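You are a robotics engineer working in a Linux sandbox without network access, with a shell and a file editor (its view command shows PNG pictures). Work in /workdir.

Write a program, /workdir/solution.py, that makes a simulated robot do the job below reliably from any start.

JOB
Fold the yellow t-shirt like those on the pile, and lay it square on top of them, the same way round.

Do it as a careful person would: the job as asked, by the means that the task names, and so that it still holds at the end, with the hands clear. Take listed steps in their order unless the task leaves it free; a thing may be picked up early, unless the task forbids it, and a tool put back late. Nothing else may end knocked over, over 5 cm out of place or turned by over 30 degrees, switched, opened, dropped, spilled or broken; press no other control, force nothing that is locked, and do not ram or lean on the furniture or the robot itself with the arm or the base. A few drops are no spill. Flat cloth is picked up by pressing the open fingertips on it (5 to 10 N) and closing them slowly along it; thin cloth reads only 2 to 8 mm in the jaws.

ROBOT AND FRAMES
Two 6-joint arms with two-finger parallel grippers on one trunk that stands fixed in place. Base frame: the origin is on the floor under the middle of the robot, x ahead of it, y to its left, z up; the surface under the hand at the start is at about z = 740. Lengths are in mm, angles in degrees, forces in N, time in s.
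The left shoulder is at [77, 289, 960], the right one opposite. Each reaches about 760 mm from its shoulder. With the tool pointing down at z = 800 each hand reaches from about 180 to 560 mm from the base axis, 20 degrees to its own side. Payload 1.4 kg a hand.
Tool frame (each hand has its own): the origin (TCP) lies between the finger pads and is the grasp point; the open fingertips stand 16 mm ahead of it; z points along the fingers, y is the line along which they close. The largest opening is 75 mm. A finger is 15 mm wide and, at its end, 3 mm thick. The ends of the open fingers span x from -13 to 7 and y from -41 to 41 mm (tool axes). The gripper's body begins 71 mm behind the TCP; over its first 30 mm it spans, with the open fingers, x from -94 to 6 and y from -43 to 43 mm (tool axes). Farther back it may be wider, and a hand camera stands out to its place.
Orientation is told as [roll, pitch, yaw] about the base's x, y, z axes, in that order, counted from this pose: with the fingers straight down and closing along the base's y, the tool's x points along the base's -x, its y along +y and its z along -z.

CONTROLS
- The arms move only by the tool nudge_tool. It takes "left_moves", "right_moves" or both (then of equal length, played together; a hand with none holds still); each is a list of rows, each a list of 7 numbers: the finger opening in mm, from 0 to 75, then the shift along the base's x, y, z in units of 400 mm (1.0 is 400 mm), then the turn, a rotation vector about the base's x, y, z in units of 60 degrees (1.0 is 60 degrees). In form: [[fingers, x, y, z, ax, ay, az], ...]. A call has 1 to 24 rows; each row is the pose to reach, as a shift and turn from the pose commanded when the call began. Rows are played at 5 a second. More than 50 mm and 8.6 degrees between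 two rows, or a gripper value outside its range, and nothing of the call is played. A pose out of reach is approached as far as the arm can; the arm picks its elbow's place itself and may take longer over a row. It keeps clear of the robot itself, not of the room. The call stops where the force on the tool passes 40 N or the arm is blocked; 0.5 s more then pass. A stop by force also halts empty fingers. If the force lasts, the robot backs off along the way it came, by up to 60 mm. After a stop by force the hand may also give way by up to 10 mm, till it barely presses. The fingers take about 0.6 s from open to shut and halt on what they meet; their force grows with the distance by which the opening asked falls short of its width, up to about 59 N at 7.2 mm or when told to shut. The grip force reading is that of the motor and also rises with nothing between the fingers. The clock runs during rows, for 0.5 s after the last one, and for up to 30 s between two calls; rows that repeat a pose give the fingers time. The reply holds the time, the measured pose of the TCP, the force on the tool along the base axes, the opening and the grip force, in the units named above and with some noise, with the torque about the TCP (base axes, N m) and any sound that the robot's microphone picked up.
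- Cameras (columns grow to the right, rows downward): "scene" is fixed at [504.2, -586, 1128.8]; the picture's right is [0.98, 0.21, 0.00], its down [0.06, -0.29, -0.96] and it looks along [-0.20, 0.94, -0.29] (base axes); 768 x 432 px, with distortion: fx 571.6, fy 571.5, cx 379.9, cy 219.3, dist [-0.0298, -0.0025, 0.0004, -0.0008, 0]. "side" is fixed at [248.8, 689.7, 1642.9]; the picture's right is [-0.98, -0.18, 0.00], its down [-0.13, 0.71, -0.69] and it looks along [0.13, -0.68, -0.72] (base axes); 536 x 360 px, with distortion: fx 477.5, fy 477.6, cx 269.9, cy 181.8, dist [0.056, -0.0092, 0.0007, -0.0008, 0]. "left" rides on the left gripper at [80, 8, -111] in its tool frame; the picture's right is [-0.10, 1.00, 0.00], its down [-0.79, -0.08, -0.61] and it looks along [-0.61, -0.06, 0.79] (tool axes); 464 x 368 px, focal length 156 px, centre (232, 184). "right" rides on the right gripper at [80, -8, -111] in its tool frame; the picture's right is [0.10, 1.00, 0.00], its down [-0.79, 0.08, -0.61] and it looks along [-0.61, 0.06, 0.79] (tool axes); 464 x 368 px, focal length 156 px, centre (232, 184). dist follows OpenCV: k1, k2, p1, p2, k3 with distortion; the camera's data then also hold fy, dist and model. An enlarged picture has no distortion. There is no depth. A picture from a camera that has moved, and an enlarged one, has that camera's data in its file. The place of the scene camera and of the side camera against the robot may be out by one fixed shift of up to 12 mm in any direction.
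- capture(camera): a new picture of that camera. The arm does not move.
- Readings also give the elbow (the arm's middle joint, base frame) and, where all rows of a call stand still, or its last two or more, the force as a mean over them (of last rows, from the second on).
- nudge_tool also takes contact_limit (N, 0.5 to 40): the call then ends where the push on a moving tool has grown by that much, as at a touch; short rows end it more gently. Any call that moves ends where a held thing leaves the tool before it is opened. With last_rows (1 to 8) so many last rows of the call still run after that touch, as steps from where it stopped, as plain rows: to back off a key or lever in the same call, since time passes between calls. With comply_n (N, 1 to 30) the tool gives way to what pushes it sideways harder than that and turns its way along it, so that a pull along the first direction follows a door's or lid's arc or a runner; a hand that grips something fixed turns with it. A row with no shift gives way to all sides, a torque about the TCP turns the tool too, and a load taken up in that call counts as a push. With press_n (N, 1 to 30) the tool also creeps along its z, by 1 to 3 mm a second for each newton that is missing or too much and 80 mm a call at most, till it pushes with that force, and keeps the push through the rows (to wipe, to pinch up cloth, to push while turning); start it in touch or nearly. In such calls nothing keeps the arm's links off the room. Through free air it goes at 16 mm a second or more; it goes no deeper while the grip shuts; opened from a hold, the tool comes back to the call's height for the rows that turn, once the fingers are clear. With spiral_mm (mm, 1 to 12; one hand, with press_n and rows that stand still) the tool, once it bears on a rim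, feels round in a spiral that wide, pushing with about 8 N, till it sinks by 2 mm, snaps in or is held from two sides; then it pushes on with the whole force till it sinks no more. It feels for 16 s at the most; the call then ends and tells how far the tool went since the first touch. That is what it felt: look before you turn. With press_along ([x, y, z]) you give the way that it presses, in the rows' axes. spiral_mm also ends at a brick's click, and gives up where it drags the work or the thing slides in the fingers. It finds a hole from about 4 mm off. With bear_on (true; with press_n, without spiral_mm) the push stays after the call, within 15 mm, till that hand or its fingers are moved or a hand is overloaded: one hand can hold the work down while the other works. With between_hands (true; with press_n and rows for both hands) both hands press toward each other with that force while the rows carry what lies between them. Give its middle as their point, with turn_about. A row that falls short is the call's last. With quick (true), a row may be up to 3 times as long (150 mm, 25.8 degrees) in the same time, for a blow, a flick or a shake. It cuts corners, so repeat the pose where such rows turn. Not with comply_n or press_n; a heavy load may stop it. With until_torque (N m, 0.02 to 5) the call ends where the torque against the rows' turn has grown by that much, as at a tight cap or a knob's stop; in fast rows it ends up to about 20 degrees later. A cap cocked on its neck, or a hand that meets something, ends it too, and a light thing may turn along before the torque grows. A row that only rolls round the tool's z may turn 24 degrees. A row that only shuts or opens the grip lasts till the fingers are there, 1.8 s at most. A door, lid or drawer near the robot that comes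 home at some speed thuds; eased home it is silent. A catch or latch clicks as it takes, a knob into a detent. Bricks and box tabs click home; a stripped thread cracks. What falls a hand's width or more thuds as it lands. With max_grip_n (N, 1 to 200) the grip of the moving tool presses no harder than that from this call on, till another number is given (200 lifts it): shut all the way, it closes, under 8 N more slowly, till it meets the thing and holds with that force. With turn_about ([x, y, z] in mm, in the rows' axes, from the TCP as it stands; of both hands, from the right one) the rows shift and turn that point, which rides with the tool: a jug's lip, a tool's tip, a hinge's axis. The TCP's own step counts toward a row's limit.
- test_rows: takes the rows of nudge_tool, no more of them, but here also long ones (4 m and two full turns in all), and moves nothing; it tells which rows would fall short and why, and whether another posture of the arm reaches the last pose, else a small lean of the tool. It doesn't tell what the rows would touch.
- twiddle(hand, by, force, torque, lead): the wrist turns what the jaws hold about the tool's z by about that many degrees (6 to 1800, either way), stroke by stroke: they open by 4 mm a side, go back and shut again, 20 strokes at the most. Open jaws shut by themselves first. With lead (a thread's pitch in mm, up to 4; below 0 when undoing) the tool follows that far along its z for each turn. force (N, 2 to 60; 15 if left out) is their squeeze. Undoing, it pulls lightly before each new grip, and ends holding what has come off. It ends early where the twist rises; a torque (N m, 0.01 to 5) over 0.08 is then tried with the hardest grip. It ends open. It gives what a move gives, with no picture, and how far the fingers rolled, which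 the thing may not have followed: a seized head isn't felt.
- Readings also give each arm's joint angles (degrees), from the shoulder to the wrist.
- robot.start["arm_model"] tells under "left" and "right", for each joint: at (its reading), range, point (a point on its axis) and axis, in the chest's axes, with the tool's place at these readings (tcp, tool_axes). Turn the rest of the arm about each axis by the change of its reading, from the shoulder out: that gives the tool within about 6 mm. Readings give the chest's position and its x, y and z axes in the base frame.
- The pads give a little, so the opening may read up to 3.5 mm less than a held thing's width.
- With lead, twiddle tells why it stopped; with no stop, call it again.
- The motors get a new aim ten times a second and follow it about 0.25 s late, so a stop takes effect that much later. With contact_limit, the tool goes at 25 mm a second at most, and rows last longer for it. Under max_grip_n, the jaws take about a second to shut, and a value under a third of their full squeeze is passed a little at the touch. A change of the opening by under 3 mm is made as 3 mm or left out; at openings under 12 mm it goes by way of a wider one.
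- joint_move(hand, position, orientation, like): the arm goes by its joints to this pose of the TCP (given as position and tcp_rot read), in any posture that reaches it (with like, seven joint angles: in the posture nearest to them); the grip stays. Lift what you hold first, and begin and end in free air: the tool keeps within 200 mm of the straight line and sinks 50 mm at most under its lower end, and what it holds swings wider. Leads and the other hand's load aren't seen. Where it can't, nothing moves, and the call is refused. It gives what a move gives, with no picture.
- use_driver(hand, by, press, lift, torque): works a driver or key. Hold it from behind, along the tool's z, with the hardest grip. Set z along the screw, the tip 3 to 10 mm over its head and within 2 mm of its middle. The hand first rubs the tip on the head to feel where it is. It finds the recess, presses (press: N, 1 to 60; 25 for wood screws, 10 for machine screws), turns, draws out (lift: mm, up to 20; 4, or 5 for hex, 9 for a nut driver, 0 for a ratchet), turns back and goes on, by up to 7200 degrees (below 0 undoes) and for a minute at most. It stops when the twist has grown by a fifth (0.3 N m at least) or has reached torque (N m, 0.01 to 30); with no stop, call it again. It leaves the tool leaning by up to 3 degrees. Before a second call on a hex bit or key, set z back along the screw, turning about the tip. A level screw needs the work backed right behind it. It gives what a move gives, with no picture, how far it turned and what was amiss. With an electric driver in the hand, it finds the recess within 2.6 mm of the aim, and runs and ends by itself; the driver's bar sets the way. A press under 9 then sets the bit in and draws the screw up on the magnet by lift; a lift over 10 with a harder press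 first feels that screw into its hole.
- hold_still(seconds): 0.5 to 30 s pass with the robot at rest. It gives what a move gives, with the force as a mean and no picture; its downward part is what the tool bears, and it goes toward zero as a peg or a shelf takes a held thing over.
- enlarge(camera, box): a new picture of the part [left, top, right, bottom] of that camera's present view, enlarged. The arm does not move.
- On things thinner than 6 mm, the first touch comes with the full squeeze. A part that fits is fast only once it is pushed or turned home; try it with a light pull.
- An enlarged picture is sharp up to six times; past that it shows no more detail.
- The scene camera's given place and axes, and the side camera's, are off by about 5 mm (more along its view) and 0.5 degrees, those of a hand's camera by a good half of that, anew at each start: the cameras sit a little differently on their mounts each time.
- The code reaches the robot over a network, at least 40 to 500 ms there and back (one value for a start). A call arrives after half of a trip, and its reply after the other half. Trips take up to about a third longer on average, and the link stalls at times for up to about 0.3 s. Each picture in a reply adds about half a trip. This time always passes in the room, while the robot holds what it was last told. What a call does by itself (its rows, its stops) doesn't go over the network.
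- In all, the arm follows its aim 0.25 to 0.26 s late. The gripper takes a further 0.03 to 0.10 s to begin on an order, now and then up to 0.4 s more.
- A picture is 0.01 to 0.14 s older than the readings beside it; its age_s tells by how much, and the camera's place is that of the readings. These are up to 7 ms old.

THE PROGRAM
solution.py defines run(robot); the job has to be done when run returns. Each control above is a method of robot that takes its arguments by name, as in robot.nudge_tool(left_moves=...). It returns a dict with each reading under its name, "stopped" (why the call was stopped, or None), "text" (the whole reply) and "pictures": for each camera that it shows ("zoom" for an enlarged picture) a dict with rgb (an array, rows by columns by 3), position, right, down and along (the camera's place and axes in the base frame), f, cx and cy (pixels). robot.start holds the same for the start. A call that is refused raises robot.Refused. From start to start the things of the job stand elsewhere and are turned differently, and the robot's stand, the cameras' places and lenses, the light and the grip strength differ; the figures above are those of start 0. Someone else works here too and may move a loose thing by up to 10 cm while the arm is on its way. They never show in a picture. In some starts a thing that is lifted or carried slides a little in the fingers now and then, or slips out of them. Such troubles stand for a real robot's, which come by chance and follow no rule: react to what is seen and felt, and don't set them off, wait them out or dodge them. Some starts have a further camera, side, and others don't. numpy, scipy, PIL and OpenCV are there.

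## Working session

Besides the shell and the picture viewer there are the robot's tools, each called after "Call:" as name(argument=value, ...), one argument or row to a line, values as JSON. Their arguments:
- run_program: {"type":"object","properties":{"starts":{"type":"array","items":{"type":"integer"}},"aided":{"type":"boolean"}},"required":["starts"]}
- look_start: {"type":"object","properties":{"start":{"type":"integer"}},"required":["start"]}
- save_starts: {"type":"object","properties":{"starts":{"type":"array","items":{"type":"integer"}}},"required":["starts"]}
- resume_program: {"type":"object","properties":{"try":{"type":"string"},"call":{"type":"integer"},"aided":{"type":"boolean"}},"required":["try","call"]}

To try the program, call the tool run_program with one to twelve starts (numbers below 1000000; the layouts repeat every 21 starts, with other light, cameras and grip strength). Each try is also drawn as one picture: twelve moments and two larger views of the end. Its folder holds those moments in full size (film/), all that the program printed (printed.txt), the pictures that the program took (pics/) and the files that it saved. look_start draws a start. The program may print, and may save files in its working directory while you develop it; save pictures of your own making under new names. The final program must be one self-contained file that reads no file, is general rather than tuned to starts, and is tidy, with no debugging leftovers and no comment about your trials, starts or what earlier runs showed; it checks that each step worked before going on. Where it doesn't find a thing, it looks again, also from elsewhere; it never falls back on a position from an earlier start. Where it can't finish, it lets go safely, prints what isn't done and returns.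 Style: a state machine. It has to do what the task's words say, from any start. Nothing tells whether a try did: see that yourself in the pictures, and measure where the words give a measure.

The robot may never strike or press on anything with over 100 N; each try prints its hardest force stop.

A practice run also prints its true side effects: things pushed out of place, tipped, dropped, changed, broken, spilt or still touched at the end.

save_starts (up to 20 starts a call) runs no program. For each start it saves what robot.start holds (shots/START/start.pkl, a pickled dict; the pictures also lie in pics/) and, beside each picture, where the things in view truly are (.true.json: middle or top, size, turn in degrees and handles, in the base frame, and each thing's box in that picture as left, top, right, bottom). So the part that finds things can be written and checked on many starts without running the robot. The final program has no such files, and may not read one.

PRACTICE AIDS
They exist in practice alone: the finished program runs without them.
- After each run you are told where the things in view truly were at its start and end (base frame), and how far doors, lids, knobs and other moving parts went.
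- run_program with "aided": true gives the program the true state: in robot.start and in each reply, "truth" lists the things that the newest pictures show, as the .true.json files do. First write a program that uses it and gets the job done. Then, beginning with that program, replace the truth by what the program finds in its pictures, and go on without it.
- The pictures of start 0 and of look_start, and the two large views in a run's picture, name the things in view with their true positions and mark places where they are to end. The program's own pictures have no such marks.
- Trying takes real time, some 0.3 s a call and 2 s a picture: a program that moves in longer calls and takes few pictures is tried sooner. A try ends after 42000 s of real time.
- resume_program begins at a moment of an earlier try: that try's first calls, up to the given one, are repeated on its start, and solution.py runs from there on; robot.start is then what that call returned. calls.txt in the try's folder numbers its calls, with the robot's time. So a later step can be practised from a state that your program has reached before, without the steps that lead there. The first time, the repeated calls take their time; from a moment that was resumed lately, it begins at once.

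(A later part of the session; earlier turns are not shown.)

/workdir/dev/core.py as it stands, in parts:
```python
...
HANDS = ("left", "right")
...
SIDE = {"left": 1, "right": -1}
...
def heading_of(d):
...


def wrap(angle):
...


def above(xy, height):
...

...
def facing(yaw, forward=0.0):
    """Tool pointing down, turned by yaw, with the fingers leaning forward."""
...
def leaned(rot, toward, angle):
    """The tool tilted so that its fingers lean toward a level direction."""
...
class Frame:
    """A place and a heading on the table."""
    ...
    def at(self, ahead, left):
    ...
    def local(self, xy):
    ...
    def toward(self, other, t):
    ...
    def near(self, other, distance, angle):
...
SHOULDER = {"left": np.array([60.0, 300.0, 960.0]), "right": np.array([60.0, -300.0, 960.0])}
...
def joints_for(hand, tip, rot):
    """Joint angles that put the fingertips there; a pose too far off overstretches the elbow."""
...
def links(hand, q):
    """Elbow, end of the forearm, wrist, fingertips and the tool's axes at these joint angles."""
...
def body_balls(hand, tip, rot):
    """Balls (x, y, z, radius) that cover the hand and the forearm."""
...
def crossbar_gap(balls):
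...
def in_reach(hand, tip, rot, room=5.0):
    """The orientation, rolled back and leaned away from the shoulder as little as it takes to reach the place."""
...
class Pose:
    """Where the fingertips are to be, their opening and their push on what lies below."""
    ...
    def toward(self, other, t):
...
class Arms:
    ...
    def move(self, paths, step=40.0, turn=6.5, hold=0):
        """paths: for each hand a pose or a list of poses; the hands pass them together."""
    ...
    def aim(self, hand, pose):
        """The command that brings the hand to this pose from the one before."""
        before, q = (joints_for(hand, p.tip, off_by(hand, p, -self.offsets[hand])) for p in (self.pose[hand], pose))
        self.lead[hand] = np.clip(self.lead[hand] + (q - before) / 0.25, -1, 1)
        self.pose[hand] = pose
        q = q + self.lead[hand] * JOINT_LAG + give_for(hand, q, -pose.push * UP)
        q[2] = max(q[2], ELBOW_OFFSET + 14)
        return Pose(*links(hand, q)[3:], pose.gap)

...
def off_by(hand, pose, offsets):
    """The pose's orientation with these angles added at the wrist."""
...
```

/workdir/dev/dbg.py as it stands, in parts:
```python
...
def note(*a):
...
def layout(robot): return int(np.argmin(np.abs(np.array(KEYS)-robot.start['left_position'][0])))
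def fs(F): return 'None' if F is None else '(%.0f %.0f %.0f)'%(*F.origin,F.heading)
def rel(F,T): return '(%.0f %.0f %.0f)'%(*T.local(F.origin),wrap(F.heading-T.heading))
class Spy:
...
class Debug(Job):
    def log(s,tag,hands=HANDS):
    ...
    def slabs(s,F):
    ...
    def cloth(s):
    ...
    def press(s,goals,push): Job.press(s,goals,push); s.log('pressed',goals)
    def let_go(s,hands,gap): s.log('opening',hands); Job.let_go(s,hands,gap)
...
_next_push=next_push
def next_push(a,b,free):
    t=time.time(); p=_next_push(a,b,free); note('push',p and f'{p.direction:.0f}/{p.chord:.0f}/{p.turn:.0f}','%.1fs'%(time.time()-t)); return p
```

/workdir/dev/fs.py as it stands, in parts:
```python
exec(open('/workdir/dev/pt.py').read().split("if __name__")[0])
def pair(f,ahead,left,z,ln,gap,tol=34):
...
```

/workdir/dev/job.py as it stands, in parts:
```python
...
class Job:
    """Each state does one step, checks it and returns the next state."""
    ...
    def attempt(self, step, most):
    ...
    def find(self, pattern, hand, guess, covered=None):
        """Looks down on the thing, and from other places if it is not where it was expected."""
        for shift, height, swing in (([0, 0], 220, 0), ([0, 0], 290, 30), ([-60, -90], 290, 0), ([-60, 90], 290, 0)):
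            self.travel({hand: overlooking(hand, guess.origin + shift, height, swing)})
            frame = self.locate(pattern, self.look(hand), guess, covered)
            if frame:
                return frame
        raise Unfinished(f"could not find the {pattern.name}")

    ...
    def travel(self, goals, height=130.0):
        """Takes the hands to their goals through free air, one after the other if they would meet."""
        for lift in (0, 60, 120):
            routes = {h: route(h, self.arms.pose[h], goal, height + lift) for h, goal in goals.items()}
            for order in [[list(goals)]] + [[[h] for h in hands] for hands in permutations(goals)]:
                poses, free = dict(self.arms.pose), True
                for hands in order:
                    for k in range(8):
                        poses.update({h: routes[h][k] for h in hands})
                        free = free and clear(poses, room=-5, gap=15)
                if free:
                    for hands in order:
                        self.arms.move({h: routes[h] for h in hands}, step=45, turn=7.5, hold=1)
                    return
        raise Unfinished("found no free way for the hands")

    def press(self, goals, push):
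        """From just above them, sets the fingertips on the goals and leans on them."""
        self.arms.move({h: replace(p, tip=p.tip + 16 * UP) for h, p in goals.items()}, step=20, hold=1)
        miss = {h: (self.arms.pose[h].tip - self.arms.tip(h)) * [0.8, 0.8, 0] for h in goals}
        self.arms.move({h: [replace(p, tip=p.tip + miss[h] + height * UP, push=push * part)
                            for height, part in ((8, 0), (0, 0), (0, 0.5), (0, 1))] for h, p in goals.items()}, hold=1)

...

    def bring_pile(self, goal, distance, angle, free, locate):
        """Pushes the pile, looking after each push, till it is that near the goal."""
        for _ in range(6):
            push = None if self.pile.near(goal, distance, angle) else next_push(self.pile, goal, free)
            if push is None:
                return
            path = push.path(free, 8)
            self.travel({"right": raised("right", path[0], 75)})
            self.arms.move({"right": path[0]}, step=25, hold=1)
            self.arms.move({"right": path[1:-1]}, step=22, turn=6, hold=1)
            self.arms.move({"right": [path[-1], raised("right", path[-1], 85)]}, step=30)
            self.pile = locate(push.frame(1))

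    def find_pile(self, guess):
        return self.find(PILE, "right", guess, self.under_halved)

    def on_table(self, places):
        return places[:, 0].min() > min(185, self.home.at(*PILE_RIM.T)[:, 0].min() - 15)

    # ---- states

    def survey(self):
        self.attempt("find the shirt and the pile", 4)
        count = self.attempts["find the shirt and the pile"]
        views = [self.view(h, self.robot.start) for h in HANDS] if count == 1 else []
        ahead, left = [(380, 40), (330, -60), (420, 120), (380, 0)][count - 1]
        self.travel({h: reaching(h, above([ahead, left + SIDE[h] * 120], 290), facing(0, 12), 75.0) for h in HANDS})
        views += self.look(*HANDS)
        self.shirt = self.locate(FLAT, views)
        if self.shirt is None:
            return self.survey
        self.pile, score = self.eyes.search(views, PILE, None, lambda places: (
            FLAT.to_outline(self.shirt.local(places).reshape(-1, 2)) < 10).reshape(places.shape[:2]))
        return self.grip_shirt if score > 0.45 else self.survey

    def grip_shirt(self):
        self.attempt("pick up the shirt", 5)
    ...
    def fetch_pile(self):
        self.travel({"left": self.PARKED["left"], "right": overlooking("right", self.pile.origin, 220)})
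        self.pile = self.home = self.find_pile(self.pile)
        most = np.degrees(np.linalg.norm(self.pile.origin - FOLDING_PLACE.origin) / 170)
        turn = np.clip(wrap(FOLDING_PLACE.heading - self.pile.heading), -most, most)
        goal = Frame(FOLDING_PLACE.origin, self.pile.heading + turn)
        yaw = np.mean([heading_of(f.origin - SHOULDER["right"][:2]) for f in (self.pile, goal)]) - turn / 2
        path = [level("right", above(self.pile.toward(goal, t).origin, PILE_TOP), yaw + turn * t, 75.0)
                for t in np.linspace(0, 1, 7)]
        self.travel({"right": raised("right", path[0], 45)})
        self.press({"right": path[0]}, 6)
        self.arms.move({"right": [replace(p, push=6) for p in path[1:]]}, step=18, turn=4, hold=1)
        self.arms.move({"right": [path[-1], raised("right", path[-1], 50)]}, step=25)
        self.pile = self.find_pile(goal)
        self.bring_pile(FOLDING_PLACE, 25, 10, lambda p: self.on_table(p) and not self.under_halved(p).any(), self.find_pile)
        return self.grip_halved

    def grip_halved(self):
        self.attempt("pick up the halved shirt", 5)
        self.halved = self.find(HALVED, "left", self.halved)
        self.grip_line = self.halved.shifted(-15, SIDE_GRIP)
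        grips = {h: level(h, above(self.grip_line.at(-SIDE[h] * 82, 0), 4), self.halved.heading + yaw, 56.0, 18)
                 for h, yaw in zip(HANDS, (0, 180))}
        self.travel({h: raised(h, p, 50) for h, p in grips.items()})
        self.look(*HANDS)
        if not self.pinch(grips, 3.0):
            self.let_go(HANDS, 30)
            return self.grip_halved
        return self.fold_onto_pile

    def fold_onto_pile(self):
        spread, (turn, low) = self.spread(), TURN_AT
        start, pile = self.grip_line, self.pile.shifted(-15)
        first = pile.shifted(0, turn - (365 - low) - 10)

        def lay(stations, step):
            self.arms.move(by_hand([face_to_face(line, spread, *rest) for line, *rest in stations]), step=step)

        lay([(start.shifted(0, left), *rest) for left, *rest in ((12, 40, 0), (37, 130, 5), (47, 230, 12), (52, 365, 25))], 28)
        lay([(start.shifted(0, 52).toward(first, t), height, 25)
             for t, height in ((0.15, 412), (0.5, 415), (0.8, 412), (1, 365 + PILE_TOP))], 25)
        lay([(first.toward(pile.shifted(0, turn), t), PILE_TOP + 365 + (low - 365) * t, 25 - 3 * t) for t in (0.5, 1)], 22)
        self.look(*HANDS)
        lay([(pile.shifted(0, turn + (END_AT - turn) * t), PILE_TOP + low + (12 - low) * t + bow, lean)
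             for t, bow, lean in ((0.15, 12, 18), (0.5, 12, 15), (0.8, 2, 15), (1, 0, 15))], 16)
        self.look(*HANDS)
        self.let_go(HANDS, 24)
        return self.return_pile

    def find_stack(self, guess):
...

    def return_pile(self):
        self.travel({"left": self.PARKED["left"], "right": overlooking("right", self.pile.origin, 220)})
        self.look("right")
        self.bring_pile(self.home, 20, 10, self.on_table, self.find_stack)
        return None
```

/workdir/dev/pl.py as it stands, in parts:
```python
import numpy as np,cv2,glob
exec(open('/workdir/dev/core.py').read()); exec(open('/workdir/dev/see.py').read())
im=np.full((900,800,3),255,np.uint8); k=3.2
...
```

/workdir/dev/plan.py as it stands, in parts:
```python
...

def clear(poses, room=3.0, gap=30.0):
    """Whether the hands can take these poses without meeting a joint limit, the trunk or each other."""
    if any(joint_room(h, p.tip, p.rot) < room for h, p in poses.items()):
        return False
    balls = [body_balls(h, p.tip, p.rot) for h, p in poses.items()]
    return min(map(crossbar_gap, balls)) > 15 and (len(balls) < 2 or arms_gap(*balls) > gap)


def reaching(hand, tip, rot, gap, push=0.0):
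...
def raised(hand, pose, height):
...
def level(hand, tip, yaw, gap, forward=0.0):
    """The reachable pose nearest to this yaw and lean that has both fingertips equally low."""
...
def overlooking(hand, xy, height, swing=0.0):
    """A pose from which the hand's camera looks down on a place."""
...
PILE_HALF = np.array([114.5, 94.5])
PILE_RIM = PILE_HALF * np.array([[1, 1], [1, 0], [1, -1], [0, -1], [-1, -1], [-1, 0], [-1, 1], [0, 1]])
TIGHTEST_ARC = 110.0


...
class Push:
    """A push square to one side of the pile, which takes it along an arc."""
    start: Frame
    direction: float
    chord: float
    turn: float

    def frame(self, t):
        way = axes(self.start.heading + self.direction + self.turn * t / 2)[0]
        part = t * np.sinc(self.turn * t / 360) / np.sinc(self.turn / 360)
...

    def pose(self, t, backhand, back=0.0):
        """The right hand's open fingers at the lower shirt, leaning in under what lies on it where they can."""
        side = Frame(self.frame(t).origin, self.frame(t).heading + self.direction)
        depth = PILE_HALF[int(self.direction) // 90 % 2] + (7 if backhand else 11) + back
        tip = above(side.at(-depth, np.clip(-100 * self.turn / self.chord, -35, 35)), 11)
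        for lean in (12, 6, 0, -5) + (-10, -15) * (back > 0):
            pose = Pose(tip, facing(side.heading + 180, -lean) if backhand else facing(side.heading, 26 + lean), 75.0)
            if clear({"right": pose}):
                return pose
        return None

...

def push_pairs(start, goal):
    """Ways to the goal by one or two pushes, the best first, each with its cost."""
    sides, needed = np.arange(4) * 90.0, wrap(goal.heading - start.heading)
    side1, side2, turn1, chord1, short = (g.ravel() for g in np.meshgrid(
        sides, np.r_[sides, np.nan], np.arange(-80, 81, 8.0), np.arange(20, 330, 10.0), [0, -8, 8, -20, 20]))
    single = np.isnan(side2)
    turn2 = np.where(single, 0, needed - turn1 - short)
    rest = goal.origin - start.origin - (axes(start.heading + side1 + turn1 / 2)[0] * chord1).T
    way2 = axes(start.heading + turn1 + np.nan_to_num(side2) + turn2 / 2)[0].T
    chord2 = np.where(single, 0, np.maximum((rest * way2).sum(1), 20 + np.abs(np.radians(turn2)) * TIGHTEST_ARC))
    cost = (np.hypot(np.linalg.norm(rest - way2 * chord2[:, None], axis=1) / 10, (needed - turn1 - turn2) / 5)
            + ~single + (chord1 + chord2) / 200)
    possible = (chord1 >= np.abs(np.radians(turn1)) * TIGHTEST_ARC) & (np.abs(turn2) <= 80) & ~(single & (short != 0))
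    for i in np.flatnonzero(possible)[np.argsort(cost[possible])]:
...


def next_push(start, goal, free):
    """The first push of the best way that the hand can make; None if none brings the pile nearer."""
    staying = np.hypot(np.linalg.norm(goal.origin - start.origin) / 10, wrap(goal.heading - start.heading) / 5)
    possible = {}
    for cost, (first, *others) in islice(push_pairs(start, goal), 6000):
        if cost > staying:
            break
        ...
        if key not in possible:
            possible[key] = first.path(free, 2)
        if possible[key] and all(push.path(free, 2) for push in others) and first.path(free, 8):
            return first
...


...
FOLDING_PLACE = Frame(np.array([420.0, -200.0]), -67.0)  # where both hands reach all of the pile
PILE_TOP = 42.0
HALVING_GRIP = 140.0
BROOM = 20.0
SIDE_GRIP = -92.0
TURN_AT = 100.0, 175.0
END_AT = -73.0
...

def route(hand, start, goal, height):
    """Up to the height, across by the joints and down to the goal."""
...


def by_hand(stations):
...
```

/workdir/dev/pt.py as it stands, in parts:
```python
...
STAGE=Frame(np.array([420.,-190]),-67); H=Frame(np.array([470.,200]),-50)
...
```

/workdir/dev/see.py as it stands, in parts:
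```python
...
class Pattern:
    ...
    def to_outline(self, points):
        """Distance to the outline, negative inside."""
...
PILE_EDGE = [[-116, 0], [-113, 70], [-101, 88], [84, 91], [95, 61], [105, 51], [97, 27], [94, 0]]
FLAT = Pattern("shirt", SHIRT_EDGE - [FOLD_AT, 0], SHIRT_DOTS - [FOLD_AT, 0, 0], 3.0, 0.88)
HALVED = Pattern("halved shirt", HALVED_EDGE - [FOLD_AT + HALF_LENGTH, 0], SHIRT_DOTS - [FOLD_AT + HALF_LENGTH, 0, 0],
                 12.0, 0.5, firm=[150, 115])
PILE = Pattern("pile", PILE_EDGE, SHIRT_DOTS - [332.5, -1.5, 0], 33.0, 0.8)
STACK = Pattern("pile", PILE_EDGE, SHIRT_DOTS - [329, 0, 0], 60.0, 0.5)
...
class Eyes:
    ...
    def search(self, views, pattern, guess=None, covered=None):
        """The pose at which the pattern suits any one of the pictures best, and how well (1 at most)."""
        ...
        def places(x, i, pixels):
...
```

View /workdir/dev/t.png

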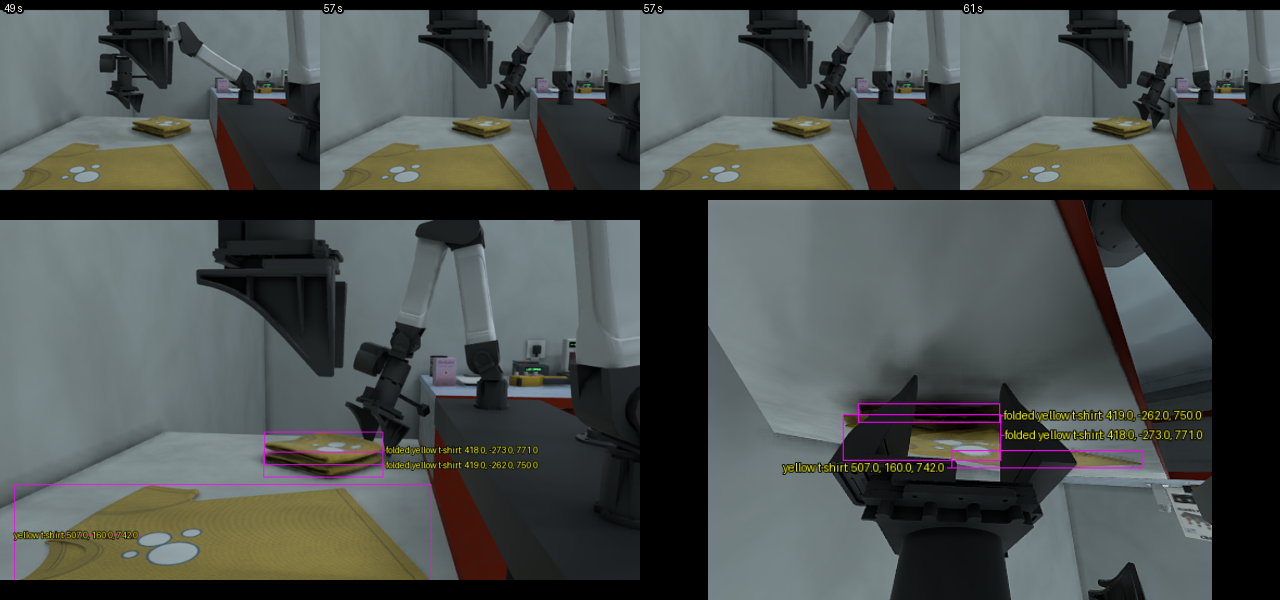

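```bash
cd /workdir; python3 - <<'E'
s=open('/workdir/dev/plan.py').read()
a=s.index('    def pose(self, t, backhand'); b=s.index('def push_pairs')
s=s[:a]+'''    def pose(self, t, back=0.0):
        """The straight edges of the right hand's fingers at the lower shirt, leaning in under it where they can."""
        side = Frame(self.frame(t).origin, self.frame(t).heading + self.direction)
        depth = PILE_HALF[int(self.direction) // 90 % 2] + 5 + back
        tip = above(side.at(-depth, np.clip(-100 * self.turn / self.chord, -35, 35)), 11)
        poses = (Pose(tip, facing(side.heading + 180, -lean), 75.0) for lean in (12, 6, 0, -5) + (-10, -15) * (back > 0))
        return next((p for p in poses if clear({"right": p}, room=5)), None)

    def path(self, near_edge, steps):
        """Poses from before the touch to after it; None if the hand or the pile cannot go that way."""
        if min(self.frame(t).at(*PILE_CORNERS.T)[:, 0].min() for t in (0.35, 0.7, 1)) < near_edge:
            return None
        stations = [(0, 32)] + [(t, 0) for t in np.linspace(0, 1, steps + 1)] + [(1, 22)]
        poses = list(takewhile(bool, (self.pose(t, back) for t, back in stations)))
        return poses if len(poses) == len(stations) else None


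'''+s[b:]
s=s.replace('PILE_RIM = PILE_HALF * np.array([[1, 1], [1, 0], [1, -1], [0, -1], [-1, -1], [-1, 0], [-1, 1], [0, 1]])','PILE_CORNERS = PILE_HALF * np.array([[1, 1], [1, -1], [-1, -1], [-1, 1]])')
s=s.replace('def next_push(start, goal, free):','def next_push(start, goal):').replace('.path(free,','.path(near_edge,')
s=s.replace('''    possible = {}
''','''    near_edge = min(185, goal.at(*PILE_CORNERS.T)[:, 0].min() - 15)
    possible = {}
''').replace('''        if possible[key] and all(push.path(near_edge, 2) for push in others) and first.path(near_edge, 8):
            return first
''','''        if possible[key] and all(push.path(near_edge, 2) for push in others) and (path := first.path(near_edge, 8)):
            return first, path
''').replace('The first push of the best way that the hand can make;','The first push of the best way that the hand can make, and its path;')
s=s.replace('min(map(crossbar_gap, balls)) > 15','min(map(crossbar_gap, balls)) > trunk').replace('def clear(poses, room=3.0, gap=30.0):','def clear(poses, room=3.0, gap=30.0, trunk=25.0):')
open('/workdir/dev/plan.py','w').write(s)
s=open('/workdir/dev/pt.py').read()
a=s.index('STAGE=')
s=s[:a]+'''STAGE=FOLDING_PLACE
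def go(P,G,tol,rng):
    out=[]
    for k in range(5):
        if P.near(G,*tol): break
        t=time.time(); p=next_push(P,G)
        if p is None: out.append('NONE'); break
        p=p[0]; out.append(f'{p.direction:.0f}/{p.chord:.0f}/{p.turn:.0f}'+('!%.0f'%(time.time()-t) if time.time()-t>1.5 else '')); P=p.frame(1)
        if rng: P=Frame(P.origin+rng.normal(0,7,2),P.heading-.15*p.turn+rng.normal(0,3))
    return ' '.join(out)+f' -> {np.linalg.norm(P.origin-G.origin):.0f}/{wrap(P.heading-G.heading):.0f}'
if __name__=='__main__':
  rng=np.random.default_rng(0)
  for i,(x,y,h) in enumerate(L):
    P=Frame(np.array([x,y],float),h); print(i,'|',go(STAGE,P,(24,13),None),'|',go(STAGE,P,(24,13),rng))
  q=np.array([35.2,14.1,149.1,17.8,10.1,-89.1]); 
  for sw in (10,-10):
    q[4]=sw; t,r=links('right',q)[3:]; print(t-16*r[:,2],crossbar_gap(body_balls('right',t,r)))
'''
open('/workdir/dev/pt.py','w').write(s)
E
python3 dev/pt.py
```

```text
0 | 0/80/24 270/140/72 -> 8/6 | 0/80/24 270/140/72 -> 11/-5
1 | 0/120/24 270/130/64 270/30/0 -> 3/2 | 0/120/24 270/140/72 270/30/8 NONE -> 26/-3
2 | 180/80/24 270/230/64 -> 2/-1 | 180/80/24 270/60/24 270/180/48 -> 6/-8
3 | 180/50/24 270/110/56 270/50/0 -> 4/-3 | 180/50/24 0/30/0 270/140/64 -> 12/-10
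4 | 180/90/32 270/170/64 -> 6/-2 | 180/90/32 270/170/72 -> 6/-6
5 | 0/180/16!3 90/50/24 270/40/16 270/20/0 -> 23/9 | 0/180/16!3 90/20/8 NONE -> 34/-21
6 | 270/160/80 180/30/0 -> 3/-2 | 270/160/80 180/30/8 -> 22/-0
7 | 0/70/24 270/60/16 -> 3/3 | 0/70/24 270/50/16 -> 21/0
8 | 0/80/24 90/20/8 270/80/32 -> 2/-2 | 0/80/24 270/80/40 90/30/8 -> 23/-2
9 | 0/50/24 270/80/40 -> 15/-4 | 0/50/24 270/80/40 -> 16/-10
10 | 0/110/24 270/160/48 -> 4/-3 | 0/110/24 270/30/0 270/130/48 -> 12/-5
11 | 0/160/16 90/100/48 -> 10/-12 | 0/160/16 NONE -> 100/-66
12 | 0/90/24 270/40/16 -> 3/1 | 0/90/24 270/40/16 -> 4/2
13 | 0/120/24 270/180/16 -> 4/3 | 0/120/24 270/40/16 270/150/0 -> 4/-5
14 | 0/110/24 270/110/48 -> 2/-1 | 0/110/24 270/110/48 -> 14/-6
15 | 0/160/16 270/180/64 0/40/8 -> 9/2 | 0/160/16 270/180/64 270/20/8 0/70/16 NONE -> 30/7
16 | 0/40/-8 270/120/40 -> 8/-3 | 0/40/-8 270/120/40 -> 12/-4
17 | 0/140/16 270/60/24 -> 9/0 | 0/140/16 270/50/24 90/20/8 NONE -> 31/-2
18 | 0/80/24 270/190/48 -> 3/0 | 0/80/24 270/200/56 -> 11/-1
19 | 0/160/16 270/140/64 -> 16/2 | 0/160/16 270/140/72 270/20/0 -> 21/-7
20 | 0/120/24 270/100/32 -> 3/-4 | 0/120/24 270/100/32 -> 3/-12
[ 188. -121.  769.] 0.958795372682971
[ 221. -169.  753.] -22.0
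```

```bash
cd /workdir; python3 - <<'E'
s=open('/workdir/dev/plan.py').read()
s=s.replace('''        depth = PILE_HALF[int(self.direction) // 90 % 2] + 5 + back
        tip = above(side.at(-depth, np.clip(-100 * self.turn / self.chord, -35, 35)), 11)
''','''        corners = side.local(self.frame(t).at(*PILE_CORNERS.T))
        ahead, left = corners[corners[:, 0].argmin()]
        if self.direction % 90:
            tip = above(side.at(ahead + 32 - back, left), 11)
        else:
            tip = above(side.at(ahead - 5 - back, np.clip(-100 * self.turn / self.chord, -35, 35)), 11)
''')
s=s.replace('sides, needed = np.arange(4) * 90.0,','sides, needed = np.array([0.0, 90, 180, 270, 315]),')
s=s.replace('A push square to one side of the pile, which','A push square to one side of the pile, or astride a corner, which')
s=s.replace('stations = [(0, 32)]','stations = [(0, 48 if self.direction % 90 else 32)]')
s=s.replace('''    chord2 = np.where(single, 0, np.maximum((rest * way2).sum(1), 20 + np.abs(np.radians(turn2)) * TIGHTEST_ARC))''','''    chord2 = np.where(single, 0, np.maximum((rest * way2).sum(1), shortest(side2, turn2)))''')
s=s.replace('(chord1 >= np.abs(np.radians(turn1)) * TIGHTEST_ARC)','(chord1 >= shortest(side1, turn1))')
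s=s.replace('TIGHTEST_ARC = 110.0\n','')
s=s.replace('def push_pairs(','''def shortest(direction, turn):
    """The shortest push that turns the pile so far without the fingers slipping."""
    return np.maximum(20, np.abs(np.radians(turn)) * np.where(direction % 90 > 0, 160, 115))


def push_pairs(''')
open('/workdir/dev/plan.py','w').write(s)
s=open('/workdir/dev/pt.py').read()
s=s[:s.index('  q=np.array')]
open('/workdir/dev/pt.py','w').write(s)
E
python3 dev/pt.py
```

```text
0 | 0/100/24 270/130/64 -> 6/-2 | 0/100/24 270/130/64 -> 11/-12
1 | 0/150/16 270/130/64 -> 22/-6 | 0/150/16 315/30/8 90/20/8 90/20/0 270/130/64 -> 7/-11
2 | 180/80/24 270/230/64 -> 2/-1 | 180/80/24 270/230/64 270/20/8 90/20/8 -> 15/-2
3 | 180/20/8 315/140/48 180/60/24 -> 4/-3 | 180/20/8 270/150/72 270/20/8 90/30/0 -> 11/1
4 | 180/70/24 270/160/72 -> 1/-2 | 180/70/24 270/170/72 -> 18/-9
5 | 0/120/24!2 90/40/8 315/120/16 -> 4/1 | 0/120/24!2 90/50/8 315/60/16 315/60/8 -> 10/7
6 | 270/170/72 -> 16/-10 | 270/170/72 270/70/-8 90/60/24 -> 6/-4
7 | 0/20/8 315/90/32 -> 4/3 | 0/20/8 315/70/24 -> 12/-2
8 | 180/60/16 315/190/48 -> 4/-2 | 180/60/16 315/200/48 90/70/-16 270/70/24 -> 6/-1
9 | 315/160/40 90/60/24 -> 3/-4 | 315/160/40 90/70/32 -> 22/-5
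10 | 315/160/56 270/90/16 -> 4/-3 | 315/160/56 270/80/32 -> 15/-1
11 | 0/120/24 90/110/32 270/50/24 -> 3/4 | 0/120/24 90/120/40 270/50/16 315/20/0 -> 18/-5
12 | 0/50/16 315/70/24 -> 8/1 | 0/50/16 315/60/16 -> 9/-4
13 | 315/230/32 270/20/8 -> 4/3 | 315/230/32 270/30/8 -> 9/-5
14 | 0/110/24 270/110/48 -> 2/-1 | 0/110/24 270/120/56 90/20/8 270/20/0 -> 15/4
15 | 0/160/16 315/50/16 270/100/48 -> 4/-6 | 0/160/16 315/80/24 270/90/40 90/50/-8 270/40/16 -> 6/-14
16 | 315/50/8 270/90/24 -> 3/-3 | 315/50/8 270/90/32 -> 7/-9
17 | 0/60/16 315/120/24 -> 3/0 | 0/60/16 0/20/8 315/100/16 -> 6/-6
18 | 0/80/24 270/190/48 -> 3/0 | 0/80/24 270/200/48 -> 6/-6
19 | 0/160/16 315/30/8 270/50/24 270/70/32 -> 8/2 | 0/160/16 315/50/16 270/100/48 90/60/0 270/30/8 -> 6/-4
20 | 315/190/56 -> 2/-4 | 315/190/56 90/40/16 270/30/0 -> 23/-5
```

```bash
cd /workdir; python3 - <<'E'
s=open('/workdir/dev/plan.py').read()
s=s.replace('+ ~single + (chord1','+ 1.5 * ~single + (chord1')
s=s.replace('''def route(hand''','''def sliding(start, goal, hands):
    """Paths for fingertips that press on top of the pile: one hand draws it along, two can also turn it."""
    turn, stations = wrap(goal.heading - start.heading), []
    for t in np.linspace(0, 1, 7):
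        line = Frame(start.toward(goal, t).origin, 90 + turn * (t - 0.5))
        spots = {h: line.at(SIDE[h] * 70 * (len(hands) - 1), 0) for h in hands}
        stations.append({h: reaching(h, above(xy, PILE_TOP), facing(heading_of(xy - SHOULDER[h][:2])), 0.0)
                         for h, xy in spots.items()} if len(hands) == 2 else
                        {"right": level("right", above(line.origin, PILE_TOP), line.heading - 90, 75.0)})
    return by_hand(stations)


def route(hand''')
open('/workdir/dev/plan.py','w').write(s)
s=open('/workdir/dev/core.py').read()
s=s.replace('''        before, q = (joints_for(hand, p.tip, off_by(hand, p, -self.offsets[hand])) for p in (self.pose[hand], pose))
''','''        before, q = (joints_for(hand, p.tip, in_reach(hand, p.tip, off_by(hand, p, -self.offsets[hand]), 1.5))
                     for p in (self.pose[hand], pose))
''')
open('/workdir/dev/core.py','w').write(s)
s=open('/workdir/dev/job.py').read()
s=s.replace('free = free and clear(poses, room=-5, gap=15)','free = free and clear(poses, room=-5, gap=18, trunk=12)')
s=s.replace('* [0.8, 0.8, 0] for h in goals','* 0.8 for h in goals')
a=s.index('    def bring_pile('); b=s.index('    def find_pile(')
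s=s[:a]+'''    def slide_pile(self, goal, hands):
        paths = sliding(self.pile, goal, hands)
        self.travel({h: raised(h, path[0], 45) for h, path in paths.items()})
        self.press({h: path[0] for h, path in paths.items()}, 6)
        self.arms.move({h: [replace(p, push=6) for p in path[1:]] for h, path in paths.items()}, step=18, turn=4, hold=1)
        self.arms.move({h: [path[-1], raised(h, path[-1], 50)] for h, path in paths.items()}, step=25)
        self.travel({"left": self.PARKED["left"], "right": overlooking("right", goal.origin, 220)})
        self.pile = self.find_pile(goal)

'''+s[b:]
a=s.index('    def on_table('); b=s.index('    # ---- states')
s=s[:a]+s[b:]
a=s.index('        most = np.degrees('); b=s.index('    def grip_halved(')
s=s[:a]+'''        return self.draw_pile

    def draw_pile(self):
        if self.pile.near(FOLDING_PLACE, 22, 9):
            return self.grip_halved
        self.attempt("bring the pile within reach of both hands", 4)
        if self.pile.near(FOLDING_PLACE, 50, 180):
            self.slide_pile(FOLDING_PLACE, HANDS)
        else:
            most = np.degrees(np.linalg.norm(self.pile.origin - FOLDING_PLACE.origin) / 200)
            turn = np.clip(wrap(FOLDING_PLACE.heading - self.pile.heading), -most, most)
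            self.slide_pile(Frame(FOLDING_PLACE.origin, self.pile.heading + turn), ["right"])
        return self.draw_pile

'''+s[b:]
a=s.index('    def return_pile(')
s=s[:a]+'''    def inspect(self):
        self.travel({"left": self.PARKED["left"], "right": overlooking("right", self.pile.origin, 220)})
        self.find_stack(self.pile)
        return self.return_pile

    def return_pile(self):
        if self.pile.near(self.home, 27, 16):
            return None
        self.attempt("put the pile back", 6)
        push, path = next_push(self.pile, self.home)
        self.travel({"right": raised("right", path[0], 85)})
        self.arms.move({"right": path[0]}, step=30, hold=1)
        self.arms.move({"right": path[1:-1]}, step=22, turn=6, hold=1)
        self.arms.move({"right": [path[-1], raised("right", path[-1], 85)]}, step=30)
        self.pile = self.find_stack(push.frame(1))
        return self.return_pile
'''
s=s.replace('''        self.let_go(HANDS, 24)
        return self.return_pile''','''        self.let_go(HANDS, 24)
        return self.inspect''')
s=s.replace('''            self.travel({hand: overlooking(hand, guess.origin + shift, height, swing)})
''','''            pose = overlooking(hand, guess.origin + shift, height, swing)
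            if np.linalg.norm(pose.tip - self.arms.pose[hand].tip) > 1:
                self.travel({hand: pose})
''')
s=s.replace('''        self.pile, score = self.eyes.search(views, PILE, None, lambda places: (
            FLAT.to_outline(self.shirt.local(places).reshape(-1, 2)) < 10).reshape(places.shape[:2]))
        return self.grip_shirt if score > 0.45 else self.survey
''','''        pile, score = self.eyes.search(views, PILE, None, lambda places: (
            FLAT.to_outline(self.shirt.local(places).reshape(-1, 2)) < 10).reshape(places.shape[:2]))
        self.pile = pile if score > 0.45 else self.pile
        return self.grip_shirt if self.pile else self.survey
''')
s=s.replace('[(380, 40), (330, -60), (420, 120), (380, 0)]','[(380, 40), (340, -100), (400, 120), (380, 0)]')
open('/workdir/dev/job.py','w').write(s)
s=open('/workdir/dev/see.py').read()
s=s.replace('3.0, 0.88)','3.0, 0.8)')
open('/workdir/dev/see.py','w').write(s)
s=open('/workdir/dev/dbg.py').read()
s=s.replace('''def next_push(a,b,free):
    t=time.time(); p=_next_push(a,b,free); note('push',p and f'{p.direction:.0f}/{p.chord:.0f}/{p.turn:.0f}','%.1fs'%(time.time()-t)); return p''','''def next_push(a,b):
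    t=time.time(); r=_next_push(a,b); p=r and r[0]; note('push',p and f'{p.direction:.0f}/{p.chord:.0f}/{p.turn:.0f}','%.1fs'%(time.time()-t)); return r''')
open('/workdir/dev/dbg.py','w').write(s)
E
python3 dev/fake.py $(seq 0 20)
```

```text
0 133 [ 4.  2. 20. 30.]; 1 136 [ 4.  2. 24. 31.]; 2 113 [ 4.  2. 20. 27.]; 
!!! 3 [ 10.  35. 130.  22.] [ 450. -129.  863.] [ 395. -259.  859.] slide_pile:101
3 139 [ 4.  2. 20. 22.]; 
!!! 4 [  6.  37. 115.  17.] [ 442. -115.  767.] [ 377. -255.  791.] slide_pile:100
4 125 [ 4.  2. 17. 14.]; 5 132 [ 4.  2. 21. 33.]; 6 114 [ 4.  2. 18. 30.]; 7 96 [ 4.  2. 20. 33.]; 8 129 [ 4.  2. 20. 31.]; 9 128 [ 4.  2. 24. 26.]; 10 120 [ 4.  2. 21. 33.]; 11 146 [ 4.  2. 24. 28.]; 12 111 [ 4.  2. 17. 33.]; 13 117 [ 4.  2. 21. 33.]; 14 132 [ 1.  2. 24. 30.]; 15 122 [ 4.  2. 24. 33.]; 16 111 [ 4.  2. 18. 33.]; 17 113 [ 4.  1. 21. 33.]; 18 118 [ 4.  2. 24. 33.]; 19 136 [ 4.  2. 24. 33.]; 20 102 [ 4.  2. 24. 33.]; 
```

```bash
cd /workdir; python3 - <<'E'
s=open('/workdir/dev/plan.py').read()
a=s.index('def sliding('); b=s.index('def route(')
s=s[:a]+'''def drawing(start, goal):
    """Open fingertips in the middle of the pile's top."""
    turn = wrap(goal.heading - start.heading)
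    return [{"right": level("right", above(start.toward(goal, t).origin, PILE_TOP), turn * (t - 0.5), 75.0)}
            for t in np.linspace(0, 1, 7)]


def turning(start, goal):
    """Closed fingertips far apart on the pile's top."""
    turn, stations = wrap(goal.heading - start.heading), []
    for t in np.linspace(0, 1, 7):
        line = Frame(start.toward(goal, t).origin, 90 + turn * (t - 0.5))
        tips = {h: above(line.at(SIDE[h] * 76, 0), PILE_TOP) for h in HANDS}
        stations.append({h: reaching(h, tip, leaned(facing(heading_of(tip - SHOULDER[h])), line.origin - tip[:2], 12), 0.0)
                         for h, tip in tips.items()})
    return stations


'''+s[b:]
open('/workdir/dev/plan.py','w').write(s)
s=open('/workdir/dev/job.py').read()
s=s.replace('''    def slide_pile(self, goal, hands):
        paths = sliding(self.pile, goal, hands)
''','''    def slide_pile(self, way, goal):
        paths = by_hand(way(self.pile, goal))
''').replace('self.slide_pile(FOLDING_PLACE, HANDS)','self.slide_pile(turning, FOLDING_PLACE)').replace('self.slide_pile(Frame(FOLDING_PLACE.origin, self.pile.heading + turn), ["right"])','self.slide_pile(drawing, Frame(FOLDING_PLACE.origin, self.pile.heading + turn))')
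open('/workdir/dev/job.py','w').write(s)
E
python3 dev/fake.py 0 3 4 11
cat > dev/e9.py <<'E'
#      grip broom side  top  hr  end
VAR={0:(125,0,-92,85,160,-73),1:(140,0,-92,85,175,-73),2:(155,0,-92,85,190,-73),
     3:(125,40,-92,100,160,-73),4:(140,40,-92,100,175,-73),5:(155,40,-92,100,190,-73),
     7:(140,20,-92,115,160,-73),9:(155,20,-92,115,175,-73),11:(125,20,-92,115,190,-73),
     15:(155,0,-92,70,175,-73),16:(140,20,-92,100,175,-85),20:(155,40,-84,100,175,-73)}
class Try(Debug):
    def look(s,*hands):
        if s.arms.pose['left'].gap==0 and len(hands)==2:
            s.log('look')
            for c in ('scene','side'):
                if c in s.robot.start['pictures']: s.robot.capture(camera=c)
        return Job.look(s,*hands)
    def inspect(s):
        note('pile',fs(s.pile)); r=Job.inspect(s); t=s.cloth()
        for T in s.slabs(s.pile)[-1:]: note('ON',fs(T),T.local(np.array(t['own_corners'])).ravel(),'neck',T.local(t['neck']),'centre',T.local(t['centre']),t['centre'][2],'top',t['top_z'])
        for c in ('scene','side'):
            if c in s.robot.start['pictures']: s.robot.capture(camera=c)
        return r
def run(robot):
    global HALVING_GRIP,BROOM,SIDE_GRIP,TURN_AT,END_AT
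    V=VAR[layout(robot)]; note(V); HALVING_GRIP,BROOM,SIDE_GRIP=V[:3]; TURN_AT=V[3:5]; END_AT=V[5]
    J=Try(Spy(robot)); J.go(J.survey); J.log('end'); t=J.cloth()
    for T in J.slabs(J.pile)[-1:]: note('END',fs(T),rel(T,J.home or T),t and (T.local(np.array(t['own_corners'])).ravel(),T.local(t['neck']),t['top_z']))
E
dev/mk.sh dev/core.py dev/see.py dev/plan.py dev/job.py dev/dbg.py dev/e9.py
```

```text
0 133 [ 4.  2. 20. 33.]; 3 139 [ 1.  2. 20. 33.]; 4 125 [ 4.  2. 17. 33.]; 11 146 [ 1.  2. 24. 33.]; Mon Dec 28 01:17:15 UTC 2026
```

Call:
run_program(
  starts=[0,1,2,3,4,5,7,9,11,15,16,20],
  aided=true,
)

```text
start 0: the program ran to its end; ended at 190 s after 85 calls; force stops 0; side effects: none; picture: runs/014_start0/film.png
truly, at the start (base frame, mm): yellow t-shirt middle [469.0, 71.0, 742.0], its own corners (two of the hem, then the upper outer ends) [[229.0, 225.0, 742.0], [247.0, -107.0, 742.0], [597.0, -175.0, 743.0], [571.0, 329.0, 743.0]], the middle of its top edge [672.0, 82.0, 742.0], 100% lying open; folded yellow t-shirt middle [460.0, -406.0, 771.0], turned -65.0 degrees; folded yellow t-shirt middle [457.0, -405.0, 750.0], turned -67.0 degrees
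truly, at the end (base frame, mm): yellow t-shirt middle [450.0, -409.0, 799.0], its own corners (two of the hem, then the upper outer ends) [[534.0, -392.0, 783.0], [526.0, -409.0, 793.0], [456.0, -363.0, 792.0], [495.0, -421.0, 783.0]], the middle of its top edge [541.0, -342.0, 783.0], 26% lying open; folded yellow t-shirt middle [459.0, -402.0, 771.0], turned -63.0 degrees; folded yellow t-shirt middle [463.0, -407.0, 750.0], turned -67.0 degrees

start 1: the program ran to its end; ended at 183 s after 77 calls; force stops 1, the hardest at 40 N; side effects: tee pile was pushed out of place; picture: runs/014_start1/film.png
truly, at the start (base frame, mm): yellow t-shirt middle [438.0, -22.0, 742.0], its own corners (two of the hem, then the upper outer ends) [[182.0, 103.0, 742.0], [238.0, -225.0, 742.0], [594.0, -252.0, 742.0], [508.0, 246.0, 743.0]], the middle of its top edge [638.0, 12.0, 742.0], 100% lying open; folded yellow t-shirt middle [479.0, -461.0, 771.0], turned -68.0 degrees; folded yellow t-shirt middle [476.0, -457.0, 750.0], turned -71.0 degrees
truly, at the end (base frame, mm): yellow t-shirt middle [485.0, -420.0, 797.0], its own corners (two of the hem, then the upper outer ends) [[542.0, -466.0, 783.0], [544.0, -472.0, 785.0], [514.0, -385.0, 796.0], [520.0, -435.0, 783.0]], the middle of its top edge [592.0, -482.0, 779.0], 28% lying open; folded yellow t-shirt middle [488.0, -418.0, 750.0], turned -119.0 degrees; folded yellow t-shirt middle [488.0, -424.0, 771.0], turned -117.0 degrees

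start 2: the program ran to its end; ended at 158 s after 71 calls; force stops 0; side effects: none; picture: runs/014_start2/film.png
truly, at the start (base frame, mm): yellow t-shirt middle [509.0, 69.0, 742.0], its own corners (two of the hem, then the upper outer ends) [[323.0, 285.0, 742.0], [245.0, -38.0, 742.0], [562.0, -203.0, 743.0], [679.0, 288.0, 743.0]], the middle of its top edge [706.0, 22.0, 742.0], 100% lying open; folded yellow t-shirt middle [335.0, -360.0, 771.0], turned -66.0 degrees; folded yellow t-shirt middle [332.0, -359.0, 750.0], turned -68.0 degrees
truly, at the end (base frame, mm): yellow t-shirt middle [311.0, -374.0, 792.0], its own corners (two of the hem, then the upper outer ends) [[364.0, -357.0, 784.0], [403.0, -383.0, 790.0], [339.0, -343.0, 791.0], [331.0, -409.0, 783.0]], the middle of its top edge [429.0, -341.0, 783.0], 31% lying open; folded yellow t-shirt middle [337.0, -375.0, 771.0], turned -73.0 degrees; folded yellow t-shirt middle [336.0, -368.0, 750.0], turned -75.0 degrees

start 3: the program ran to its end; ended at 159 s after 78 calls; force stops 1, the hardest at 40 N; side effects: tee pile was pushed out of place; tee pile is still touched; picture: runs/014_start3/film.png
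truly, at the start (base frame, mm): yellow t-shirt middle [546.0, 49.0, 742.0], its own corners (two of the hem, then the upper outer ends) [[313.0, 213.0, 742.0], [317.0, -120.0, 742.0], [664.0, -202.0, 743.0], [658.0, 302.0, 743.0]], the middle of its top edge [749.0, 51.0, 742.0], 100% lying open; folded yellow t-shirt middle [378.0, -323.0, 771.0], turned -71.0 degrees; folded yellow t-shirt middle [376.0, -317.0, 750.0], turned -74.0 degrees
truly, at the end (base frame, mm): yellow t-shirt middle [375.0, -401.0, 793.0], its own corners (two of the hem, then the upper outer ends) [[427.0, -422.0, 783.0], [477.0, -429.0, 786.0], [435.0, -353.0, 791.0], [373.0, -460.0, 782.0]], the middle of its top edge [497.0, -377.0, 782.0], 28% lying open; folded yellow t-shirt middle [403.0, -403.0, 770.0], turned -84.0 degrees; folded yellow t-shirt middle [408.0, -398.0, 750.0], turned -85.0 degrees

start 4: the program ran to its end; ended at 196 s after 96 calls; force stops 0; side effects: none; picture: runs/014_start4/film.png
truly, at the start (base frame, mm): yellow t-shirt middle [501.0, 123.0, 742.0], its own corners (two of the hem, then the upper outer ends) [[299.0, 324.0, 742.0], [246.0, -5.0, 742.0], [575.0, -144.0, 743.0], [654.0, 354.0, 743.0]], the middle of its top edge [701.0, 91.0, 742.0], 100% lying open; folded yellow t-shirt middle [365.0, -300.0, 771.0], turned -57.0 degrees; folded yellow t-shirt middle [360.0, -301.0, 750.0], turned -59.0 degrees
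truly, at the end (base frame, mm): yellow t-shirt middle [346.0, -304.0, 797.0], its own corners (two of the hem, then the upper outer ends) [[403.0, -290.0, 783.0], [413.0, -318.0, 789.0], [385.0, -273.0, 802.0], [357.0, -314.0, 783.0]], the middle of its top edge [446.0, -240.0, 783.0], 29% lying open; folded yellow t-shirt middle [362.0, -302.0, 771.0], turned -62.0 degrees; folded yellow t-shirt middle [363.0, -305.0, 750.0], turned -63.0 degrees

start 5: the program ran to its end; ended at 205 s after 83 calls; force stops 0; side effects: none; picture: runs/014_start5/film.png
truly, at the start (base frame, mm): yellow t-shirt middle [492.0, 46.0, 742.0], its own corners (two of the hem, then the upper outer ends) [[278.0, 235.0, 742.0], [245.0, -96.0, 742.0], [581.0, -216.0, 743.0], [631.0, 286.0, 743.0]], the middle of its top edge [694.0, 26.0, 742.0], 100% lying open; folded yellow t-shirt middle [551.0, -382.0, 771.0], turned -108.0 degrees; folded yellow t-shirt middle [550.0, -377.0, 750.0], turned -110.0 degrees
truly, at the end (base frame, mm): yellow t-shirt middle [564.0, -352.0, 794.0], its own corners (two of the hem, then the upper outer ends) [[601.0, -394.0, 783.0], [632.0, -413.0, 784.0], [618.0, -360.0, 788.0], [554.0, -391.0, 783.0]], the middle of its top edge [673.0, -408.0, 783.0], 29% lying open; folded yellow t-shirt middle [593.0, -387.0, 771.0], turned -117.0 degrees; folded yellow t-shirt middle [590.0, -380.0, 750.0], turned -117.0 degrees

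start 7: the program ran to its end; ended at 136 s after 70 calls; force stops 0; side effects: none; picture: runs/014_start7/film.png
truly, at the start (base frame, mm): yellow t-shirt middle [473.0, 79.0, 742.0], its own corners (two of the hem, then the upper outer ends) [[238.0, 240.0, 742.0], [245.0, -93.0, 742.0], [593.0, -171.0, 743.0], [582.0, 334.0, 743.0]], the middle of its top edge [676.0, 83.0, 742.0], 100% lying open; folded yellow t-shirt middle [430.0, -318.0, 771.0], turned -117.0 degrees; folded yellow t-shirt middle [428.0, -309.0, 750.0], turned -120.0 degrees
truly, at the end (base frame, mm): yellow t-shirt middle [398.0, -303.0, 795.0], its own corners (two of the hem, then the upper outer ends) [[453.0, -348.0, 783.0], [442.0, -375.0, 786.0], [452.0, -288.0, 794.0], [388.0, -337.0, 783.0]], the middle of its top edge [505.0, -366.0, 782.0], 30% lying open; folded yellow t-shirt middle [406.0, -307.0, 771.0], turned -120.0 degrees; folded yellow t-shirt middle [404.0, -300.0, 750.0], turned -122.0 degrees

start 9: the program ran to its end; ended at 181 s after 77 calls; force stops 0; side effects: none; picture: runs/014_start9/film.png
truly, at the start (base frame, mm): yellow t-shirt middle [472.0, 26.0, 742.0], its own corners (two of the hem, then the upper outer ends) [[209.0, 136.0, 742.0], [284.0, -188.0, 742.0], [641.0, -194.0, 743.0], [527.0, 298.0, 743.0]], the middle of its top edge [670.0, 72.0, 742.0], 100% lying open; folded yellow t-shirt middle [426.0, -308.0, 771.0], turned -86.0 degrees; folded yellow t-shirt middle [427.0, -303.0, 750.0], turned -89.0 degrees
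truly, at the end (base frame, mm): yellow t-shirt middle [418.0, -286.0, 792.0], its own corners (two of the hem, then the upper outer ends) [[490.0, -279.0, 783.0], [481.0, -346.0, 787.0], [456.0, -269.0, 792.0], [445.0, -314.0, 783.0]], the middle of its top edge [535.0, -289.0, 783.0], 30% lying open; folded yellow t-shirt middle [430.0, -303.0, 771.0], turned -90.0 degrees; folded yellow t-shirt middle [428.0, -303.0, 750.0], turned -92.0 degrees

start 11: the program ran to its end; ended at 203 s after 86 calls; force stops 0; side effects: none; picture: runs/014_start11/film.png
truly, at the start (base frame, mm): yellow t-shirt middle [507.0, 160.0, 742.0], its own corners (two of the hem, then the upper outer ends) [[230.0, 227.0, 742.0], [355.0, -81.0, 742.0], [708.0, -31.0, 742.0], [518.0, 437.0, 742.0]], the middle of its top edge [695.0, 236.0, 742.0], 100% lying open; folded yellow t-shirt middle [539.0, -257.0, 771.0], turned -78.0 degrees; folded yellow t-shirt middle [538.0, -248.0, 750.0], turned -81.0 degrees
truly, at the end (base frame, mm): yellow t-shirt middle [498.0, -242.0, 792.0], its own corners (two of the hem, then the upper outer ends) [[504.0, -251.0, 786.0], [500.0, -223.0, 793.0], [567.0, -224.0, 783.0], [515.0, -278.0, 782.0]], the middle of its top edge [635.0, -232.0, 783.0], 30% lying open; folded yellow t-shirt middle [549.0, -269.0, 771.0], turned -82.0 degrees; folded yellow t-shirt middle [551.0, -265.0, 750.0], turned -86.0 degrees

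start 15: the program ran to its end; ended at 135 s after 62 calls; force stops 1, the hardest at 40 N; side effects: tee pile was pushed out of place; picture: runs/014_start15/film.png
truly, at the start (base frame, mm): yellow t-shirt middle [515.0, -30.0, 742.0], its own corners (two of the hem, then the upper outer ends) [[267.0, 111.0, 742.0], [303.0, -220.0, 742.0], [656.0, -268.0, 743.0], [602.0, 234.0, 743.0]], the middle of its top edge [717.0, -8.0, 742.0], 100% lying open; folded yellow t-shirt middle [484.0, -490.0, 771.0], turned -69.0 degrees; folded yellow t-shirt middle [482.0, -487.0, 750.0], turned -71.0 degrees
truly, at the end (base frame, mm): yellow t-shirt middle [394.0, -199.0, 797.0], its own corners (two of the hem, then the upper outer ends) [[397.0, -276.0, 783.0], [396.0, -273.0, 796.0], [426.0, -217.0, 791.0], [384.0, -207.0, 783.0]], the middle of its top edge [458.0, -294.0, 783.0], 27% lying open; folded yellow t-shirt middle [413.0, -203.0, 750.0], turned -154.0 degrees; folded yellow t-shirt middle [414.0, -207.0, 771.0], turned -152.0 degrees

start 16: the program ran to its end; ended at 126 s after 63 calls; force stops 0; side effects: none; picture: runs/014_start16/film.png
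truly, at the start (base frame, mm): yellow t-shirt middle [471.0, 116.0, 742.0], its own corners (two of the hem, then the upper outer ends) [[214.0, 239.0, 742.0], [272.0, -88.0, 742.0], [628.0, -112.0, 743.0], [540.0, 384.0, 743.0]], the middle of its top edge [671.0, 151.0, 742.0], 100% lying open; folded yellow t-shirt middle [344.0, -319.0, 771.0], turned -120.0 degrees; folded yellow t-shirt middle [342.0, -310.0, 750.0], turned -122.0 degrees
truly, at the end (base frame, mm): yellow t-shirt middle [324.0, -294.0, 796.0], its own corners (two of the hem, then the upper outer ends) [[389.0, -350.0, 784.0], [367.0, -366.0, 784.0], [373.0, -278.0, 801.0], [351.0, -341.0, 783.0]], the middle of its top edge [413.0, -367.0, 783.0], 27% lying open; folded yellow t-shirt middle [336.0, -312.0, 771.0], turned -126.0 degrees; folded yellow t-shirt middle [335.0, -305.0, 750.0], turned -128.0 degrees

start 20: the program ran to its end; ended at 153 s after 65 calls; force stops 0; side effects: none; picture: runs/014_start20/film.png
truly, at the start (base frame, mm): yellow t-shirt middle [463.0, -2.0, 742.0], its own corners (two of the hem, then the upper outer ends) [[190.0, 80.0, 742.0], [298.0, -235.0, 742.0], [654.0, -203.0, 743.0], [488.0, 273.0, 743.0]], the middle of its top edge [655.0, 64.0, 742.0], 100% lying open; folded yellow t-shirt middle [444.0, -389.0, 771.0], turned -95.0 degrees; folded yellow t-shirt middle [442.0, -390.0, 750.0], turned -97.0 degrees
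truly, at the end (base frame, mm): yellow t-shirt middle [425.0, -393.0, 795.0], its own corners (two of the hem, then the upper outer ends) [[487.0, -418.0, 783.0], [504.0, -438.0, 783.0], [471.0, -362.0, 794.0], [435.0, -417.0, 783.0]], the middle of its top edge [535.0, -434.0, 783.0], 29% lying open; folded yellow t-shirt middle [434.0, -394.0, 771.0], turned -107.0 degrees; folded yellow t-shirt middle [433.0, -393.0, 750.0], turned -109.0 degrees
```

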